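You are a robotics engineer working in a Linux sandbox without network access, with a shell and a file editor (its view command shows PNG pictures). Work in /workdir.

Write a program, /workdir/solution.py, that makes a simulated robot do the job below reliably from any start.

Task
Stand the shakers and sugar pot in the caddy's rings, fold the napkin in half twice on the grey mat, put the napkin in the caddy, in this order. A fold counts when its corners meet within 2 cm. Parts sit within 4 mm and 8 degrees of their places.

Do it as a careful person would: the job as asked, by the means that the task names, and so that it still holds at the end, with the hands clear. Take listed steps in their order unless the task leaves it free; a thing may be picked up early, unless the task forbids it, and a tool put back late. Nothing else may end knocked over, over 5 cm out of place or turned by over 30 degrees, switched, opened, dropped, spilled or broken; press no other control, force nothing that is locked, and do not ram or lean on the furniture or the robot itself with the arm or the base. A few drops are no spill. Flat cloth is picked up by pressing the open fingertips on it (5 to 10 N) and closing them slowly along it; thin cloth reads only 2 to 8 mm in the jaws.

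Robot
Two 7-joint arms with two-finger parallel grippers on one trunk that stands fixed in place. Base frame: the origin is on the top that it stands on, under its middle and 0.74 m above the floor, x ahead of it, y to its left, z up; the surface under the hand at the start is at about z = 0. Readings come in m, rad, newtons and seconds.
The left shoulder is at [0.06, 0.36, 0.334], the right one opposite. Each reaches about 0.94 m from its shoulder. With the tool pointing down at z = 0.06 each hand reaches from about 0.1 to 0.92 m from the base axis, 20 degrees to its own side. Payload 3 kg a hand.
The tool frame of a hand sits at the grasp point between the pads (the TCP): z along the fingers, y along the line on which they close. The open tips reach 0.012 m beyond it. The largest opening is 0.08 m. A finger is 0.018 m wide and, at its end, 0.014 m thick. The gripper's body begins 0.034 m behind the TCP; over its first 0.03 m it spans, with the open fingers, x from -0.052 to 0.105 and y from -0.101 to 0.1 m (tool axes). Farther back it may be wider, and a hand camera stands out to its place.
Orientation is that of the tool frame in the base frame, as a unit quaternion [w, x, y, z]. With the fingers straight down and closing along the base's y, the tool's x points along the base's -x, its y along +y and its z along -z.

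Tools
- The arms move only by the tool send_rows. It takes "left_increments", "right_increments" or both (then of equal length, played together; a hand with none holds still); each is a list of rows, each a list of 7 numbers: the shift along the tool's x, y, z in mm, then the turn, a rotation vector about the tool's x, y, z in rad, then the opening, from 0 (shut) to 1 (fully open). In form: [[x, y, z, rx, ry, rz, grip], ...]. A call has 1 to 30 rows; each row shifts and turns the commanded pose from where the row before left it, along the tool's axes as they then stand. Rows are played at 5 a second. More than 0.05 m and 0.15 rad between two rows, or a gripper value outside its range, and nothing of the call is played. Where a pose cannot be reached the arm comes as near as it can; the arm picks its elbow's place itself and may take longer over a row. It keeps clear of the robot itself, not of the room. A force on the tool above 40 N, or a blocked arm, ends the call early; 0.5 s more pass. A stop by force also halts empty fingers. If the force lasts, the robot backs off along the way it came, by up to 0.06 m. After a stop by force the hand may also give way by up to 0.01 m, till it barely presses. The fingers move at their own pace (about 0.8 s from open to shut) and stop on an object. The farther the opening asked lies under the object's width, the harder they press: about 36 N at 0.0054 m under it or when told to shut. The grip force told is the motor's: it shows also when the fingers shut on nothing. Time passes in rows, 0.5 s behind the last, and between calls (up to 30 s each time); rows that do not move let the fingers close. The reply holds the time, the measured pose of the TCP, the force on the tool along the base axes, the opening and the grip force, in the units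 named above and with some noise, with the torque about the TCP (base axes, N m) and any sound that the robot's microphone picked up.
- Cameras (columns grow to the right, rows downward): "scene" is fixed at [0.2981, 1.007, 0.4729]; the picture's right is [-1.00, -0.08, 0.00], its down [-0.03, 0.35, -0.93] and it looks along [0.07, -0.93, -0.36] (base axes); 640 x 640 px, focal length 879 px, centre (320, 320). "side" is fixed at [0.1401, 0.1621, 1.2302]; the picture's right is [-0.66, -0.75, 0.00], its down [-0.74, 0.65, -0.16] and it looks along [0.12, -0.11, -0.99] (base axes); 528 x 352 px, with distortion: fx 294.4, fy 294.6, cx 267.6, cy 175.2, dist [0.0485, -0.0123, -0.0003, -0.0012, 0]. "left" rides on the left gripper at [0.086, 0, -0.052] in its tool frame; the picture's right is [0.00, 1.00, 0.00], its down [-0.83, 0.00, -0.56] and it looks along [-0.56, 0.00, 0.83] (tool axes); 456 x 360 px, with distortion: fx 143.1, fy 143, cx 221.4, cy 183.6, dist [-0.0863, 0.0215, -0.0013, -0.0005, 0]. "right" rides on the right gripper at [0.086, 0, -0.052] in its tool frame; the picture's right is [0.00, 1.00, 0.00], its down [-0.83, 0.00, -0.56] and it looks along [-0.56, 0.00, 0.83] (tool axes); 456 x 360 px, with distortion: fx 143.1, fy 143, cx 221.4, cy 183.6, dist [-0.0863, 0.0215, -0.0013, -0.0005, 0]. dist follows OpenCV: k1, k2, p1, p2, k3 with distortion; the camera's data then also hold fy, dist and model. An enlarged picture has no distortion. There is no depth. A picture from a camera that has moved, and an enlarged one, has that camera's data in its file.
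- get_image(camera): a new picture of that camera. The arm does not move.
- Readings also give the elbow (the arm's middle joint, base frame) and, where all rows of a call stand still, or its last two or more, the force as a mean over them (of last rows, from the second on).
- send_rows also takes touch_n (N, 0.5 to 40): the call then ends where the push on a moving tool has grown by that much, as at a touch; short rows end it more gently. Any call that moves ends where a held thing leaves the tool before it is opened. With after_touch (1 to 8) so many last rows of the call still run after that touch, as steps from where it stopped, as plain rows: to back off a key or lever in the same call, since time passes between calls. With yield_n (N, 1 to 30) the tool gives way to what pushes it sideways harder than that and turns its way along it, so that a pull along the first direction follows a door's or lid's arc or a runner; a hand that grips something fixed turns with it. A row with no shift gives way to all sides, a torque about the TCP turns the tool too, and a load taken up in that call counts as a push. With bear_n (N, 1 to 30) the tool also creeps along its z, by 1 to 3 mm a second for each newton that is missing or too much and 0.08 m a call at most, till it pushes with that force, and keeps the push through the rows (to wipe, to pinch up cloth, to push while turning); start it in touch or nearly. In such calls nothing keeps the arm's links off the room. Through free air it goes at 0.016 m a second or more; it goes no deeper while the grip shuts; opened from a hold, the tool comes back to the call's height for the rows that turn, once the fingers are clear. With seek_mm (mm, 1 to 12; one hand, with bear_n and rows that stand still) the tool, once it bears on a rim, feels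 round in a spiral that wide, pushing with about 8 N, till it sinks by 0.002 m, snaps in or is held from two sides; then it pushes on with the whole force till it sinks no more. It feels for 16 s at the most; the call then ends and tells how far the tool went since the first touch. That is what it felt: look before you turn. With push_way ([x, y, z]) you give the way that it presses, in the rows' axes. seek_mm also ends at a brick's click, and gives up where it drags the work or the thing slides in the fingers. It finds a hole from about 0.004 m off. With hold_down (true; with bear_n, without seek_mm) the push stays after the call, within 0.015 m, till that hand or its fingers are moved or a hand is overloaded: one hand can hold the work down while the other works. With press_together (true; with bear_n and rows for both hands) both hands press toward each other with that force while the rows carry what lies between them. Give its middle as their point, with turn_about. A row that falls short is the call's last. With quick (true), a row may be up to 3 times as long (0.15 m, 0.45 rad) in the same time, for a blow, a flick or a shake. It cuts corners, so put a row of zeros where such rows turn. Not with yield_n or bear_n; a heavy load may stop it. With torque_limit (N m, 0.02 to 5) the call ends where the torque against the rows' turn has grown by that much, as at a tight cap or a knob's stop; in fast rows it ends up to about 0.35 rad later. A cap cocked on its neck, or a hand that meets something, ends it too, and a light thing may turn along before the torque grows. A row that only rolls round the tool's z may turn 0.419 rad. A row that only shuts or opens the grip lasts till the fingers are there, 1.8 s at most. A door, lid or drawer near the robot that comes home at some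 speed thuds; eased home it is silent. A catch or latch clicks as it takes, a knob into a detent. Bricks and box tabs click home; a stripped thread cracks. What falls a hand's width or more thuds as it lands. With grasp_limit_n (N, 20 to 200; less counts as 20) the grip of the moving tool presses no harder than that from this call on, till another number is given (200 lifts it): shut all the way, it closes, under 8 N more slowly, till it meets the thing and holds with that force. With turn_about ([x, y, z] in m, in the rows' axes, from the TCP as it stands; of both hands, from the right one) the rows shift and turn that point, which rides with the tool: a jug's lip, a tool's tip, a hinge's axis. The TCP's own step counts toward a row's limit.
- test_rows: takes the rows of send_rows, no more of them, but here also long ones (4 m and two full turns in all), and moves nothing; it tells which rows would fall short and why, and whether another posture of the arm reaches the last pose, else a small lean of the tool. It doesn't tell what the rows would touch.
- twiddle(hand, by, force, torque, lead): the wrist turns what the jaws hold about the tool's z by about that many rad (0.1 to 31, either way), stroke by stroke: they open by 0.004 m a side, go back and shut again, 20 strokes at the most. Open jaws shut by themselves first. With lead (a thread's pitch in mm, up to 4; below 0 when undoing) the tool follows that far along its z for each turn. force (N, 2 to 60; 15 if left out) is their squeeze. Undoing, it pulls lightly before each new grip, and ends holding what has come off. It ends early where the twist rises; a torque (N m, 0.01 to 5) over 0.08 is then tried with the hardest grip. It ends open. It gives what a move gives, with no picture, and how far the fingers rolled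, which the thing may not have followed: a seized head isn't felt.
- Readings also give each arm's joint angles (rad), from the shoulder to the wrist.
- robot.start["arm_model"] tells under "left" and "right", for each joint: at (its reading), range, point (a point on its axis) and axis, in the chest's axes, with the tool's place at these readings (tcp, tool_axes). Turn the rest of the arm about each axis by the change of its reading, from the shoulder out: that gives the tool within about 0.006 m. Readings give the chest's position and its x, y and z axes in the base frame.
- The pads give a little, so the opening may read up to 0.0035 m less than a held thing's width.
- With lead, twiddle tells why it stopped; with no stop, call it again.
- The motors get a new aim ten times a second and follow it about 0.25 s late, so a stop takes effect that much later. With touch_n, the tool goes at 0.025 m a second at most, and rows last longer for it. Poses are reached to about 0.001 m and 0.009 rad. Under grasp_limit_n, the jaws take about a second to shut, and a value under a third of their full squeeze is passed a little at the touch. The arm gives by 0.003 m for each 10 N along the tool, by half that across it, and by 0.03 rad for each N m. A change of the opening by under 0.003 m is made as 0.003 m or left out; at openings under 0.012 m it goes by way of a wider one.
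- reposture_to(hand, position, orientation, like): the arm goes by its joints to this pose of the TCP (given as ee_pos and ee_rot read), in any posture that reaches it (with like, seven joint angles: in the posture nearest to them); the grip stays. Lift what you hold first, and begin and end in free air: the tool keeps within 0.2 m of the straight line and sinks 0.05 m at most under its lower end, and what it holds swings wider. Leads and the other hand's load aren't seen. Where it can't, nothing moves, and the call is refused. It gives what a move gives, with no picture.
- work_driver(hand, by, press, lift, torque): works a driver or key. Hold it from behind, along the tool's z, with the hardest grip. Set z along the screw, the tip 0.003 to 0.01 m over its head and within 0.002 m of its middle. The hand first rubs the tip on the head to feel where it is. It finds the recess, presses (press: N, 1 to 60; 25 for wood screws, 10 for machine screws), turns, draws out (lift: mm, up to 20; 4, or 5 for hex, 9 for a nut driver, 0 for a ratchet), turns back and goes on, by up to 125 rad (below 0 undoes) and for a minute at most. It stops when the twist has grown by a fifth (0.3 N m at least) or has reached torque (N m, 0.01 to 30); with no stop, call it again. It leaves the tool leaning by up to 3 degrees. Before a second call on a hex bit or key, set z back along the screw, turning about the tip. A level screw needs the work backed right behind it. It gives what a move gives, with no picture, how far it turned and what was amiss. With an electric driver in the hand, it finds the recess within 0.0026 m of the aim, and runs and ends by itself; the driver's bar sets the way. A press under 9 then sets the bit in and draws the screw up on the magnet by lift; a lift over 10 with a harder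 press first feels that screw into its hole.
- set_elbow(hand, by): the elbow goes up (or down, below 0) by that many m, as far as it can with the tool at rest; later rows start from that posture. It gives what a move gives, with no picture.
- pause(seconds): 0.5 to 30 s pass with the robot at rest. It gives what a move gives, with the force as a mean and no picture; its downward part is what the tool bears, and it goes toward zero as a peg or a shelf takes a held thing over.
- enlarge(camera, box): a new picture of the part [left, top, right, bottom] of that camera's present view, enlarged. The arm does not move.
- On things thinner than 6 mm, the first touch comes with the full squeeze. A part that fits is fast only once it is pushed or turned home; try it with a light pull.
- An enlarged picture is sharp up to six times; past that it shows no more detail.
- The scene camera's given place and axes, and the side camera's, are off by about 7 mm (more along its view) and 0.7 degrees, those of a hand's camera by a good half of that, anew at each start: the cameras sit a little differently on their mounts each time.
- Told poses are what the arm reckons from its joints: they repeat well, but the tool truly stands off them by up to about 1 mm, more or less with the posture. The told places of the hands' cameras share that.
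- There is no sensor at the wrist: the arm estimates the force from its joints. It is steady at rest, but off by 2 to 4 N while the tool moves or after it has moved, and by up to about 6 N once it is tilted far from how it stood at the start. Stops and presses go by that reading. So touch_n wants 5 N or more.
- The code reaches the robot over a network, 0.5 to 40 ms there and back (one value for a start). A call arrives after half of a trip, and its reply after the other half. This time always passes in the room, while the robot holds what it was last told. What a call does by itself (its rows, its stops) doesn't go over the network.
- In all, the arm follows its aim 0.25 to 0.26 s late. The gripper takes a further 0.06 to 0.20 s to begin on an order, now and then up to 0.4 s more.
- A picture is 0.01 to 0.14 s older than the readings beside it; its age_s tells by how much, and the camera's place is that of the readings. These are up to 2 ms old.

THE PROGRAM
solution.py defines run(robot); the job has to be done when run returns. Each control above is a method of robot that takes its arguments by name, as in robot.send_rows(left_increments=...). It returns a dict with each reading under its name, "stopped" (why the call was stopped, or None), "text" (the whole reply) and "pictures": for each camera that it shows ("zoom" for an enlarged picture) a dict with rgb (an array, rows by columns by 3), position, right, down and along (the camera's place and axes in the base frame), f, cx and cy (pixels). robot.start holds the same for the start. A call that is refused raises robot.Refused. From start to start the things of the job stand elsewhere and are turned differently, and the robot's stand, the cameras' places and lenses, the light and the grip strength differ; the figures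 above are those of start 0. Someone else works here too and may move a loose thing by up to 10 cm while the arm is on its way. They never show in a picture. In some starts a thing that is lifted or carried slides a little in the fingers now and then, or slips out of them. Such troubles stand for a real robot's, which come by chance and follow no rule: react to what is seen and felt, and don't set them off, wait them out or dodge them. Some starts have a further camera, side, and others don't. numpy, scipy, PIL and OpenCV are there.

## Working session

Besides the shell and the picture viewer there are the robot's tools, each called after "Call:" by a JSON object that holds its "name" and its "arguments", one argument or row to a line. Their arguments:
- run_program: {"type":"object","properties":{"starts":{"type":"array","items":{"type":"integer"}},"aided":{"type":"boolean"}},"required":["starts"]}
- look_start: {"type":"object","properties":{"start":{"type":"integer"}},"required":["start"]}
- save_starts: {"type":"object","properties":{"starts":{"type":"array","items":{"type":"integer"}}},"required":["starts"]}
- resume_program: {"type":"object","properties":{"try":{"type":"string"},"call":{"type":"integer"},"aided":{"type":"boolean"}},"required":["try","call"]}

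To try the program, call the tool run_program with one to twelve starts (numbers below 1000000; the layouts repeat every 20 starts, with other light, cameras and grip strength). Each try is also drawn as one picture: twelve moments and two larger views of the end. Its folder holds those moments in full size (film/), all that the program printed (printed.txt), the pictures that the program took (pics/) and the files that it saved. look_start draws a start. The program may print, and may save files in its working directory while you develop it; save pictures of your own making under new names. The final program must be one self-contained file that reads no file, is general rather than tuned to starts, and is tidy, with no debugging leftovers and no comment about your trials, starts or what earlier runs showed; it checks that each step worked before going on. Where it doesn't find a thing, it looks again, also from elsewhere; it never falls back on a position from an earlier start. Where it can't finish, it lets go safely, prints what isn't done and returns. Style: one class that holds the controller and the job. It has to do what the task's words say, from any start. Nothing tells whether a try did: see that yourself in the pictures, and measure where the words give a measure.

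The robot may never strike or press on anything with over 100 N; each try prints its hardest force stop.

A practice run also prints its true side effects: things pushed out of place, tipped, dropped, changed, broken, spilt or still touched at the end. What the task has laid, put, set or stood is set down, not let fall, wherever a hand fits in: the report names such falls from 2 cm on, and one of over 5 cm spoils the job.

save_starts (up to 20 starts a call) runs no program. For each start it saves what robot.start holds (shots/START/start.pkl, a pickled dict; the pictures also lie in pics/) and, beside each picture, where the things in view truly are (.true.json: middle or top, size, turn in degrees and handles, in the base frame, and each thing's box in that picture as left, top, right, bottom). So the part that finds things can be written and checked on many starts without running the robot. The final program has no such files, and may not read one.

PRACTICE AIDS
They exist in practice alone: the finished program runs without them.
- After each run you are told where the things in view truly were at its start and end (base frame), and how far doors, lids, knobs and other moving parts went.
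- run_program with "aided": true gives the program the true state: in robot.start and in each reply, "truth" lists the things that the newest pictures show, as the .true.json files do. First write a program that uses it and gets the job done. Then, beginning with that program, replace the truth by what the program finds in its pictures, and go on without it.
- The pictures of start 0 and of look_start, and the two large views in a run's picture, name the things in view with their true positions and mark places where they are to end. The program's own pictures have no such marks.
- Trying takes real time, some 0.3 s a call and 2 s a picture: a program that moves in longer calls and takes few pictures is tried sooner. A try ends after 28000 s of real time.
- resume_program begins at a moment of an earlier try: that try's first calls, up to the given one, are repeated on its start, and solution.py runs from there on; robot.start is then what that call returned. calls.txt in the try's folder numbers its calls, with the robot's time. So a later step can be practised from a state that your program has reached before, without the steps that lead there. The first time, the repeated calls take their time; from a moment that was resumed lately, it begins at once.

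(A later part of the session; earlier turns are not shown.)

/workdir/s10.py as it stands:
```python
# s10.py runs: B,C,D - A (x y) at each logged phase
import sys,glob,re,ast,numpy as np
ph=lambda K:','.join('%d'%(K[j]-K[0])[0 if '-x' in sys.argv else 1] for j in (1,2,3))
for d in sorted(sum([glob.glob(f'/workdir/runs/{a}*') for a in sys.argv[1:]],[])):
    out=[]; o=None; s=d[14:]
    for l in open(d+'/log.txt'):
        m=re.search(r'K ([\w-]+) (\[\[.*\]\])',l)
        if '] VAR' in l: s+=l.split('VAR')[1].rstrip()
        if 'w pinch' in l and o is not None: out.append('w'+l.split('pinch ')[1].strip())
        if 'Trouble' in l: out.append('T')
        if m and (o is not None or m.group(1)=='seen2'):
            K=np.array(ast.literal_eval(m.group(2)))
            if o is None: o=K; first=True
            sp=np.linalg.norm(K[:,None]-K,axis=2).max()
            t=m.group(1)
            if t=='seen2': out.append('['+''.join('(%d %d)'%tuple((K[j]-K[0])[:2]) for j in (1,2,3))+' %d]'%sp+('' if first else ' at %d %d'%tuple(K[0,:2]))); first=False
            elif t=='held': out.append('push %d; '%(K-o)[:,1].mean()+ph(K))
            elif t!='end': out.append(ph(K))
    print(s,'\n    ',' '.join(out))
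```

Call:
{"name": "run_program", "arguments": {
  "starts": [0,2,3,4,5,6,7,8,9,10,11,12],
  "aided": true
}}

```text
start 0: the program ran to its end; ended at 309 s after 129 calls; force stops 0; side effects: none; picture: runs/120_start0/film.png
truly, at the start (base frame, m): shaker middle [0.137, 0.21, 0.037], turned 102.0 degrees; shaker middle [0.464, 0.287, 0.037], turned 108.0 degrees; sugar pot middle [0.249, 0.316, 0.037], turned 91.0 degrees; napkin middle [0.276, 0.108, 0.014], its own corners [[0.219, 0.187, 0.001], [0.19, 0.031, 0.001], [0.351, 0.022, 0.001], [0.353, 0.205, 0.001]], 30% lying open; grey mat top [0.4, -0.285, 0.0], turned 90.0 degrees; caddy top [0.575, 0.125, 0.005], turned 90.0 degrees; caddy middle [0.544, 0.125, 0.013], turned 90.0 degrees
truly, at the end (base frame, m): shaker middle [0.137, 0.21, 0.037], turned 102.0 degrees; shaker middle [0.464, 0.287, 0.037], turned 108.0 degrees; sugar pot middle [0.249, 0.316, 0.037], turned 91.0 degrees; napkin middle [0.581, 0.132, 0.01], its own corners [[0.505, 0.046, 0.01], [0.504, 0.054, 0.008], [0.497, 0.053, 0.01], [0.501, 0.055, 0.015]], 25% lying open; grey mat top [0.4, -0.285, 0.0], turned 90.0 degrees; caddy top [0.574, 0.13, 0.005], turned 91.0 degrees; caddy middle [0.543, 0.129, 0.013], turned 91.0 degrees

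start 2: the program ran to its end; ended at 303 s after 129 calls; force stops 0; side effects: none; picture: runs/120_start2/film.png
truly, at the start (base frame, m): shaker middle [0.093, 0.122, 0.037], turned 121.0 degrees; shaker middle [0.362, 0.236, 0.037], turned 91.0 degrees; sugar pot middle [0.284, 0.255, 0.037], turned 125.0 degrees; napkin middle [0.276, 0.108, 0.014], its own corners [[0.219, 0.187, 0.001], [0.19, 0.031, 0.001], [0.351, 0.022, 0.001], [0.353, 0.205, 0.001]], 30% lying open; grey mat top [0.4, -0.285, 0.0], turned 90.0 degrees; caddy top [0.575, 0.125, 0.005], turned 90.0 degrees; caddy middle [0.544, 0.125, 0.013], turned 90.0 degrees
truly, at the end (base frame, m): shaker middle [0.093, 0.122, 0.037], turned 121.0 degrees; shaker middle [0.362, 0.236, 0.037], turned 91.0 degrees; sugar pot middle [0.284, 0.255, 0.037], turned 125.0 degrees; napkin middle [0.58, 0.122, 0.01], its own corners [[0.511, 0.029, 0.015], [0.511, 0.045, 0.006], [0.485, 0.047, 0.009], [0.496, 0.051, 0.013]], 27% lying open; grey mat top [0.4, -0.285, 0.0], turned 90.0 degrees; caddy top [0.575, 0.129, 0.005], turned 90.0 degrees; caddy middle [0.544, 0.129, 0.013], turned 90.0 degrees

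start 3: the program ran to its end; ended at 303 s after 130 calls; force stops 0; side effects: none; picture: runs/120_start3/film.png
truly, at the start (base frame, m): shaker middle [0.132, 0.166, 0.037], turned 78.0 degrees; shaker middle [0.346, 0.255, 0.037], turned 122.0 degrees; sugar pot middle [0.369, 0.358, 0.037], turned 122.0 degrees; napkin middle [0.276, 0.108, 0.014], its own corners [[0.219, 0.187, 0.001], [0.19, 0.031, 0.001], [0.351, 0.022, 0.001], [0.353, 0.205, 0.001]], 30% lying open; grey mat top [0.4, -0.285, 0.0], turned 90.0 degrees; caddy top [0.575, 0.125, 0.005], turned 90.0 degrees; caddy middle [0.544, 0.125, 0.013], turned 90.0 degrees
truly, at the end (base frame, m): shaker middle [0.132, 0.166, 0.037], turned 78.0 degrees; shaker middle [0.346, 0.255, 0.037], turned 122.0 degrees; sugar pot middle [0.369, 0.358, 0.037], turned 122.0 degrees; napkin middle [0.578, 0.126, 0.01], its own corners [[0.493, 0.039, 0.011], [0.492, 0.056, 0.006], [0.488, 0.051, 0.011], [0.503, 0.058, 0.016]], 26% lying open; grey mat top [0.4, -0.285, 0.0], turned 90.0 degrees; caddy top [0.575, 0.127, 0.005], turned 90.0 degrees; caddy middle [0.544, 0.126, 0.013], turned 90.0 degrees

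start 4: the program ran to its end; ended at 289 s after 122 calls; force stops 0; side effects: none; picture: runs/120_start4/film.png
truly, at the start (base frame, m): shaker middle [0.144, 0.21, 0.037], turned 123.0 degrees; shaker middle [0.272, 0.238, 0.037], turned 83.0 degrees; sugar pot middle [0.324, 0.335, 0.037], turned 128.0 degrees; napkin middle [0.276, 0.108, 0.014], its own corners [[0.219, 0.187, 0.001], [0.19, 0.031, 0.001], [0.351, 0.022, 0.001], [0.353, 0.205, 0.001]], 30% lying open; grey mat top [0.4, -0.285, 0.0], turned 90.0 degrees; caddy top [0.575, 0.125, 0.005], turned 90.0 degrees; caddy middle [0.544, 0.125, 0.013], turned 90.0 degrees
truly, at the end (base frame, m): shaker middle [0.144, 0.21, 0.037], turned 123.0 degrees; shaker middle [0.272, 0.238, 0.037], turned 83.0 degrees; sugar pot middle [0.324, 0.335, 0.037], turned 128.0 degrees; napkin middle [0.579, 0.121, 0.01], its own corners [[0.499, 0.036, 0.008], [0.505, 0.043, 0.008], [0.486, 0.046, 0.011], [0.51, 0.043, 0.017]], 26% lying open; grey mat top [0.4, -0.285, 0.0], turned 90.0 degrees; caddy top [0.574, 0.128, 0.005], turned 90.0 degrees; caddy middle [0.543, 0.128, 0.013], turned 90.0 degrees

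start 5: the program ran to its end; ended at 300 s after 130 calls; force stops 0; side effects: none; picture: runs/120_start5/film.png
truly, at the start (base frame, m): shaker middle [0.239, 0.242, 0.037], turned 112.0 degrees; shaker middle [0.349, 0.246, 0.037], turned 105.0 degrees; sugar pot middle [0.331, 0.344, 0.037], turned 70.0 degrees; napkin middle [0.276, 0.108, 0.014], its own corners [[0.219, 0.187, 0.001], [0.19, 0.031, 0.001], [0.351, 0.022, 0.001], [0.353, 0.205, 0.001]], 30% lying open; grey mat top [0.4, -0.285, 0.0], turned 90.0 degrees; caddy top [0.575, 0.125, 0.005], turned 90.0 degrees; caddy middle [0.544, 0.125, 0.013], turned 90.0 degrees
truly, at the end (base frame, m): shaker middle [0.239, 0.242, 0.037], turned 112.0 degrees; shaker middle [0.349, 0.246, 0.037], turned 105.0 degrees; sugar pot middle [0.331, 0.344, 0.037], turned 70.0 degrees; napkin middle [0.577, 0.127, 0.01], its own corners [[0.49, 0.045, 0.012], [0.491, 0.058, 0.006], [0.484, 0.06, 0.008], [0.496, 0.059, 0.015]], 26% lying open; grey mat top [0.4, -0.285, 0.0], turned 90.0 degrees; caddy top [0.575, 0.127, 0.005], turned 90.0 degrees; caddy middle [0.544, 0.127, 0.013], turned 90.0 degrees

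start 6: the program ran to its end; ended at 299 s after 129 calls; force stops 0; side effects: none; picture: runs/120_start6/film.png
truly, at the start (base frame, m): shaker middle [0.125, 0.162, 0.037], turned 93.0 degrees; shaker middle [0.314, 0.233, 0.037], turned 103.0 degrees; sugar pot middle [0.402, 0.348, 0.037], turned 111.0 degrees; napkin middle [0.276, 0.108, 0.014], its own corners [[0.219, 0.187, 0.001], [0.19, 0.031, 0.001], [0.351, 0.022, 0.001], [0.353, 0.205, 0.001]], 30% lying open; grey mat top [0.4, -0.285, 0.0], turned 90.0 degrees; caddy top [0.575, 0.125, 0.005], turned 90.0 degrees; caddy middle [0.544, 0.125, 0.013], turned 90.0 degrees
truly, at the end (base frame, m): shaker middle [0.125, 0.162, 0.037], turned 93.0 degrees; shaker middle [0.314, 0.233, 0.037], turned 103.0 degrees; sugar pot middle [0.402, 0.348, 0.037], turned 111.0 degrees; napkin middle [0.577, 0.124, 0.009], its own corners [[0.498, 0.036, 0.01], [0.5, 0.046, 0.008], [0.483, 0.053, 0.011], [0.494, 0.049, 0.011]], 26% lying open; grey mat top [0.4, -0.285, 0.0], turned 90.0 degrees; caddy top [0.574, 0.129, 0.005], turned 90.0 degrees; caddy middle [0.543, 0.128, 0.013], turned 90.0 degrees

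start 7: the program ran to its end; ended at 307 s after 129 calls; force stops 0; side effects: none; picture: runs/120_start7/film.png
truly, at the start (base frame, m): shaker middle [0.125, 0.198, 0.037], turned 65.0 degrees; shaker middle [0.417, 0.291, 0.037], turned 123.0 degrees; sugar pot middle [0.284, 0.267, 0.037], turned 100.0 degrees; napkin middle [0.276, 0.108, 0.014], its own corners [[0.219, 0.187, 0.001], [0.19, 0.031, 0.001], [0.351, 0.022, 0.001], [0.353, 0.205, 0.001]], 30% lying open; grey mat top [0.4, -0.285, 0.0], turned 90.0 degrees; caddy top [0.575, 0.125, 0.005], turned 90.0 degrees; caddy middle [0.544, 0.125, 0.013], turned 90.0 degrees
truly, at the end (base frame, m): shaker middle [0.125, 0.198, 0.037], turned 65.0 degrees; shaker middle [0.417, 0.291, 0.037], turned 123.0 degrees; sugar pot middle [0.284, 0.267, 0.037], turned 100.0 degrees; napkin middle [0.581, 0.117, 0.01], its own corners [[0.507, 0.026, 0.008], [0.509, 0.037, 0.007], [0.493, 0.032, 0.011], [0.524, 0.036, 0.014]], 26% lying open; grey mat top [0.4, -0.285, 0.0], turned 90.0 degrees; caddy top [0.575, 0.125, 0.005], turned 90.0 degrees; caddy middle [0.544, 0.125, 0.013], turned 90.0 degrees

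start 8: the program ran to its end; ended at 309 s after 130 calls; force stops 0; side effects: none; picture: runs/120_start8/film.png
truly, at the start (base frame, m): shaker middle [0.129, 0.158, 0.037], turned 82.0 degrees; shaker middle [0.294, 0.255, 0.037], turned 126.0 degrees; sugar pot middle [0.411, 0.356, 0.037], turned 107.0 degrees; napkin middle [0.276, 0.108, 0.014], its own corners [[0.219, 0.187, 0.001], [0.19, 0.031, 0.001], [0.351, 0.022, 0.001], [0.353, 0.205, 0.001]], 30% lying open; grey mat top [0.4, -0.285, 0.0], turned 90.0 degrees; caddy top [0.575, 0.125, 0.005], turned 90.0 degrees; caddy middle [0.544, 0.125, 0.013], turned 90.0 degrees
truly, at the end (base frame, m): shaker middle [0.129, 0.158, 0.037], turned 82.0 degrees; shaker middle [0.294, 0.255, 0.037], turned 126.0 degrees; sugar pot middle [0.411, 0.356, 0.037], turned 107.0 degrees; napkin middle [0.582, 0.115, 0.011], its own corners [[0.498, 0.024, 0.015], [0.501, 0.041, 0.007], [0.495, 0.042, 0.012], [0.518, 0.046, 0.014]], 26% lying open; grey mat top [0.4, -0.285, 0.0], turned 90.0 degrees; caddy top [0.575, 0.125, 0.005], turned 90.0 degrees; caddy middle [0.544, 0.125, 0.013], turned 90.0 degrees

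start 9: the program ran to its end; ended at 308 s after 130 calls; force stops 0; side effects: none; picture: runs/120_start9/film.png
truly, at the start (base frame, m): shaker middle [0.17, 0.244, 0.037], turned 77.0 degrees; shaker middle [0.234, 0.257, 0.037], turned 87.0 degrees; sugar pot middle [0.266, 0.326, 0.037], turned 115.0 degrees; napkin middle [0.276, 0.108, 0.014], its own corners [[0.219, 0.187, 0.001], [0.19, 0.031, 0.001], [0.351, 0.022, 0.001], [0.353, 0.205, 0.001]], 30% lying open; grey mat top [0.4, -0.285, 0.0], turned 90.0 degrees; caddy top [0.575, 0.125, 0.005], turned 90.0 degrees; caddy middle [0.544, 0.125, 0.013], turned 90.0 degrees
truly, at the end (base frame, m): shaker middle [0.17, 0.244, 0.037], turned 77.0 degrees; shaker middle [0.234, 0.257, 0.037], turned 87.0 degrees; sugar pot middle [0.266, 0.326, 0.037], turned 115.0 degrees; napkin middle [0.576, 0.122, 0.01], its own corners [[0.497, 0.04, 0.012], [0.502, 0.055, 0.007], [0.485, 0.055, 0.007], [0.498, 0.051, 0.01]], 26% lying open; grey mat top [0.4, -0.285, 0.0], turned 90.0 degrees; caddy top [0.575, 0.127, 0.005], turned 90.0 degrees; caddy middle [0.544, 0.127, 0.013], turned 90.0 degrees

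start 10: the program ran to its end; ended at 304 s after 130 calls; force stops 0; side effects: none; picture: runs/120_start10/film.png
truly, at the start (base frame, m): shaker middle [0.123, 0.161, 0.037], turned 78.0 degrees; shaker middle [0.363, 0.246, 0.037], turned 99.0 degrees; sugar pot middle [0.377, 0.341, 0.037], turned 104.0 degrees; napkin middle [0.276, 0.108, 0.014], its own corners [[0.219, 0.187, 0.001], [0.19, 0.031, 0.001], [0.351, 0.022, 0.001], [0.353, 0.205, 0.001]], 30% lying open; grey mat top [0.4, -0.285, 0.0], turned 90.0 degrees; caddy top [0.575, 0.125, 0.005], turned 90.0 degrees; caddy middle [0.544, 0.125, 0.013], turned 90.0 degrees
truly, at the end (base frame, m): shaker middle [0.123, 0.161, 0.037], turned 78.0 degrees; shaker middle [0.363, 0.246, 0.037], turned 99.0 degrees; sugar pot middle [0.377, 0.341, 0.037], turned 104.0 degrees; napkin middle [0.581, 0.116, 0.01], its own corners [[0.502, 0.023, 0.014], [0.503, 0.038, 0.007], [0.497, 0.04, 0.011], [0.503, 0.043, 0.012]], 26% lying open; grey mat top [0.4, -0.285, 0.0], turned 90.0 degrees; caddy top [0.575, 0.126, 0.005], turned 90.0 degrees; caddy middle [0.544, 0.126, 0.013], turned 90.0 degrees

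start 11: the program ran to its end; ended at 302 s after 130 calls; force stops 0; side effects: none; picture: runs/120_start11/film.png
truly, at the start (base frame, m): shaker middle [0.244, 0.311, 0.037], turned 69.0 degrees; shaker middle [0.311, 0.247, 0.037], turned 105.0 degrees; sugar pot middle [0.321, 0.332, 0.037], turned 118.0 degrees; napkin middle [0.276, 0.108, 0.014], its own corners [[0.219, 0.187, 0.001], [0.19, 0.031, 0.001], [0.351, 0.022, 0.001], [0.353, 0.205, 0.001]], 30% lying open; grey mat top [0.4, -0.285, 0.0], turned 90.0 degrees; caddy top [0.575, 0.125, 0.005], turned 90.0 degrees; caddy middle [0.544, 0.125, 0.013], turned 90.0 degrees
truly, at the end (base frame, m): shaker middle [0.244, 0.311, 0.037], turned 69.0 degrees; shaker middle [0.311, 0.247, 0.037], turned 105.0 degrees; sugar pot middle [0.321, 0.332, 0.037], turned 118.0 degrees; napkin middle [0.586, 0.125, 0.01], its own corners [[0.513, 0.028, 0.011], [0.515, 0.042, 0.007], [0.511, 0.04, 0.011], [0.524, 0.04, 0.012]], 25% lying open; grey mat top [0.4, -0.285, 0.0], turned 90.0 degrees; caddy top [0.574, 0.129, 0.005], turned 91.0 degrees; caddy middle [0.543, 0.129, 0.013], turned 91.0 degrees

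start 12: the program ran to its end; ended at 302 s after 130 calls; force stops 0; side effects: none; picture: runs/120_start12/film.png
truly, at the start (base frame, m): shaker middle [0.131, 0.253, 0.037], turned 100.0 degrees; shaker middle [0.294, 0.264, 0.037], turned 99.0 degrees; sugar pot middle [0.385, 0.342, 0.037], turned 108.0 degrees; napkin middle [0.276, 0.108, 0.014], its own corners [[0.219, 0.187, 0.001], [0.19, 0.031, 0.001], [0.351, 0.022, 0.001], [0.353, 0.205, 0.001]], 30% lying open; grey mat top [0.4, -0.285, 0.0], turned 90.0 degrees; caddy top [0.575, 0.125, 0.005], turned 90.0 degrees; caddy middle [0.544, 0.125, 0.013], turned 90.0 degrees
truly, at the end (base frame, m): shaker middle [0.131, 0.253, 0.037], turned 100.0 degrees; shaker middle [0.294, 0.264, 0.037], turned 99.0 degrees; sugar pot middle [0.385, 0.342, 0.037], turned 108.0 degrees; napkin middle [0.584, 0.123, 0.012], its own corners [[0.511, 0.027, 0.009], [0.515, 0.041, 0.007], [0.51, 0.033, 0.012], [0.538, 0.032, 0.01]], 25% lying open; grey mat top [0.4, -0.285, 0.0], turned 90.0 degrees; caddy top [0.575, 0.126, 0.005], turned 90.0 degrees; caddy middle [0.544, 0.126, 0.013], turned 90.0 degrees
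```

```bash
cd /workdir; python3 s10.py 120; grep -h "iron" runs/120_start*/log.txt | grep -v pic | cut -c1-80 | head -12; python3 ov.py 6 0.0008 seen2:-3,seen2:-2,seen2:-1 '120_*'
```

```text
120_start0 (0.047, 0.001) 
     [(1 6)(-8 -1)(2 3) 12] w[0.0043] push -4; 6,-2,3 [(-1 9)(-13 12)(-4 16) 17] at 505 45 [(-1 9)(-10 9)(-4 10) 13] at 505 45 [(-1 8)(-8 7)(-4 9) 11] at 505 46
120_start10 (0.054, 0.001) 
     [(1 10)(-5 1)(5 7) 15] w[0.0033] push -16; 9,2,10 [(2 14)(-3 15)(34 15) 37] at 502 24 [(1 14)(-6 17)(3 19) 19] at 502 24 [(1 15)(-5 17)(1 20) 20] at 502 23
120_start11 (0.047, 0.003) 
     [(3 10)(-4 6)(7 8) 13] w[0.0036] push -9; 10,6,9 [(3 14)(-7 11)(20 14) 27] at 511 29 [(2 14)(-2 12)(10 14) 17] at 513 28 [(2 14)(-2 12)(11 12) 16] at 513 28
120_start12 (0.054, 0.003) 
     [(3 9)(-5 3)(6 5) 11] w[0.0043] push -13; 8,2,6 [(4 14)(-3 7)(28 8) 31] at 511 27 [(4 14)(-3 7)(27 8) 30] at 511 27 [(4 14)(-1 6)(27 5) 28] at 511 27
120_start2 (0.054, 0.001) 
     [(2 6)(-23 5)(-2 1) 25] w[0.0038] push -11; 7,5,5 [(0 15)(-26 17)(-4 21) 32] at 511 30 [(0 15)(-26 17)(-13 22) 31] at 511 30 [(0 16)(-26 18)(-15 22) 32] at 511 29
120_start3 (0.047, 0.003) 
     [(2 9)(-4 3)(9 8) 17] w[0.0043] push -4; 10,3,9 [(-1 16)(-9 13)(7 20) 21] at 493 40 [(-1 17)(-6 13)(8 21) 22] at 493 39 [(-1 17)(-5 12)(10 19) 22] at 493 39
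120_start4 (0.054, 0.003) 
     [(4 6)(-8 3)(8 6) 16] w[0.0041] push -10; 6,3,5 [(3 8)(-12 12)(5 14) 17] at 498 37 [(3 9)(-14 13)(7 10) 21] at 499 36 [(6 7)(-13 10)(11 7) 24] at 499 36
120_start5 (0.047, 0.001) 
     [(3 7)(-3 0)(12 4) 17] w[0.0041] push -2; 6,0,3 [(1 12)(-9 14)(5 16) 17] at 490 46 [(1 12)(-6 14)(4 15) 16] at 490 46 [(1 13)(-6 15)(6 14) 16] at 490 45
120_start6 (0.054, 0.001) 
     [(2 7)(-6 6)(8 5) 15] w[0.0042] push -12; 8,6,4 [(2 9)(-12 15)(-1 16) 19] at 498 37 [(2 10)(-13 17)(-4 12) 21] at 498 36 [(2 10)(-15 17)(-4 13) 22] at 498 36
120_start7 (0.047, 0.003) 
     [(1 8)(-8 -1)(3 3) 15] w[0.0047] push -13; 8,-2,2 [(0 11)(-11 5)(24 11) 35] at 507 26 [(3 11)(-13 6)(21 11) 34] at 507 26 [(2 11)(-14 6)(17 10) 31] at 507 26
120_start8 (0.054, 0.003) 
     [(1 11)(-3 3)(6 10) 16] w[0.0039] push -5; 10,7,15 [(5 16)(0 16)(33 18) 37] at 498 25 [(3 16)(-2 17)(32 20) 37] at 498 25 [(3 17)(-3 18)(20 22) 29] at 498 24
120_start9 (0.047, 0.001) 
     [(5 6)(-14 17)(12 -1) 31] w[0.0033] push -15; 6,16,0 [(5 14)(-14 16)(2 8) 22] at 497 41 [(5 14)(-13 15)(0 9) 21] at 497 41 [(5 15)(-12 15)(1 11) 19] at 497 40
[118 273s] iron 0.0198 [3.0, 0.7, 5.2]
[125 298s] iron 0.02 [3.0, -0.1, 5.8]
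[119 271s] iron 0.0203 [4.9, -0.8, 4.8]
[126 294s] iron 0.0205 [5.8, -1.4, 5.7]
[118 266s] iron 0.0204 [2.6, 1.7, 4.4]
[126 292s] iron 0.0211 [2.7, 1.1, 4.3]
[118 267s] iron 0.021 [1.0, 1.4, 4.1]
[126 292s] iron 0.0212 [0.8, 0.9, 7.8]
[118 269s] iron 0.0195 [1.4, 0.4, 3.7]
[125 292s] iron 0.0196 [1.8, -1.3, 4.5]
[118 266s] iron 0.0211 [4.4, 3.2, 5.0]
[126 292s] iron 0.021 [4.7, 0.3, 4.0]
```

```bash
cd /workdir; wc -l src/*; cat e.py; cat mk.sh mkfinal.sh
```

```text
   11 src/00_head.py
   42 src/05_const.py
   70 src/10_geom.py
  122 src/20_pics.py
  184 src/30_things.py
  167 src/40_napkin.py
   43 src/45_hand.py
  186 src/60_ctrl.py
  249 src/70_stand.py
  439 src/80_napkin.py
    4 src/90_run.py
 1517 total
def tr(self, flap, shift, path, pics=False):
    c = quadrangle(self.last); along = unit(c[2] - c[3]); inward = -left_of(along)
    g = Grip((c[2] + c[3]) / 2 + shift * along + flap * inward, inward, along, pointing_down(heading(along)), flap, .08, min(.08, flap + RUN_UP))
    self.park("right"); self.hover({"left": g})
    g = self.pinch({"left": g}, 4)["left"]; trueK(self, "held")
    end = g._replace(place=in_frame(self.caddy, (.002 + shift, .095 - flap)), inward=-left_of(direction(self.caddy[2])), rotation=pointing_down(self.caddy[2]))
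    def st(y, z): return waypoint(end._replace(place=in_frame(self.caddy, (.002 + shift, y))), 0, z)
    self.move({"left": [waypoint(g, -.01, .025), (at((g.place + st(-.19, 0)[0][:2]) / 2, path[0][1]), )]}, .012)
    for y, z in path:
        self.move({"left": [st(y + (.04 - flap) * (y > -.05), z)]}, .012)
        if pics: snap(self, self.position("left") - [0, .04, .03], .13)
    self.move({"left": [st(.095 - flap, .012), st(.095 - flap, CADDY_FLOOR + .004)]}, .012)
    self.held, self.napkin = [], self.caddy[:2]
    wide = flap + .005
    self.attempt(self.carry, {"left": end}, [(-part * wide / 2, CADDY_FLOOR + 4 * SQUASHED - .002, part * wide) for part in (0, *np.linspace(0, 1, 12), 1)])
    self.move({"left": [(self.position("left") + z * UP,) for z in (0.01, 0.03, 0.1)]}, 0.02)
    self.last = self.see_napkin()
def iron(self, tilt, off, slant, first=.018):
    c = quadrangle(self.last); toward, side = unit(c[0] - c[1]), unit(c[2] - c[1])
    out = unit(toward - slant * side); pin = c[1] + first * toward + off * side
    g = Grip(pin, out, None, pointing_down(heading(out) + np.pi / 2), 0, 0, 0)
    self.park("right")
    self.travel("left", *waypoint(g, 0.007, .08)[:2], 0.0)
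    z = CADDY_FLOOR - .0003 + tilt / 2
    self.carry({"left": g}, [(.007, z + k, 0.0) for k in (.04, .04, .02, .008, .003)] + [(.007 + o / 2, z, o, tilt) for o in (0, *np.linspace(0, .08, 14), .08)], .02)
    print("iron", self.position("left")[2], self.reading["left_ft_force"])
    self.move({"left": [(self.position("left") + z * UP,) for z in (0.01, 0.03, 0.1)]}, 0.02)
    self.last = self.see_napkin()
def state_of(robot):
    import json
    for s in (114, 115, 116, 117):
        st = pickle.load(open('/workdir/runs/111_start%d/start.pkl' % s, 'rb'))
        t = float([l for l in open('/workdir/runs/111_start%d/log.txt' % s) if 'K seen2' in l][0].split()[1].rstrip('s]'))
        if abs(robot.start['t'] - t) < 3: return '/workdir/runs/111_start%d' % s
LOW = ((-.19, .045), (-.08, .045), (-.02, .04), (.045, .025))
MIDP = ((-.19, .05), (-.11, .075), (-.02, .075), (.02, .06), (.045, .025))
HIGH = ((-.19, .06), (-.12, .12), (-.05, .125), (-.02, .1), (.02, .06), (.045, .025))
TILT = .0032
_astride = astride
def astride(grip, layers=1, part=1.0, z=0.0):
    if layers < 4: return _astride(grip, layers, part, z)
    return waypoint(grip, -part * grip.gap / 2, TILT / 2 - .0027 + z, part * grip.gap, TILT)
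V = [(.047, .001), (.054, .001), (.047, .003), (.054, .003)]
def until(job, folds):
    for _ in range(8):
        job.last = o = job.see_napkin()
        if job.folds == folds: keep(job); return
        if job.folds: is_folded(o, 1); job.fold_again(quadrangle(o))
        else: job.fold_once(o)
STARTS = [0, 2, 3, 4, 5, 6, 7, 8, 9, 10, 11, 12]
@guarded
def run(robot):
    global TILT
    job = begin(robot); v = V[STARTS.index(layout(job)) % len(V)]; print("VAR", v); TILT = .0005
    skip_things(job); until(job, 2); is_folded(job.last, 2)
    tr(job, v[0], 0, LOW); keep(job); iron(job, v[1], .07, .25); iron(job, v[1], .035, 0.0, .03)
cd /workdir; cat src/[0-8]*.py dev.py e.py > solution.py; python3 -c "import ast;ast.parse(open('solution.py').read())"; python3 -m pyflakes solution.py 2>/dev/null | grep -v "imported but\|redefinition" | head
cd /workdir; cat src/[0-9]*.py | grep -v '#D$' > final.py; cp final.py solution.py; python3 -m pyflakes solution.py; wc -l solution.py; awk 'length>120{print FILENAME": "FNR}' solution.py
```

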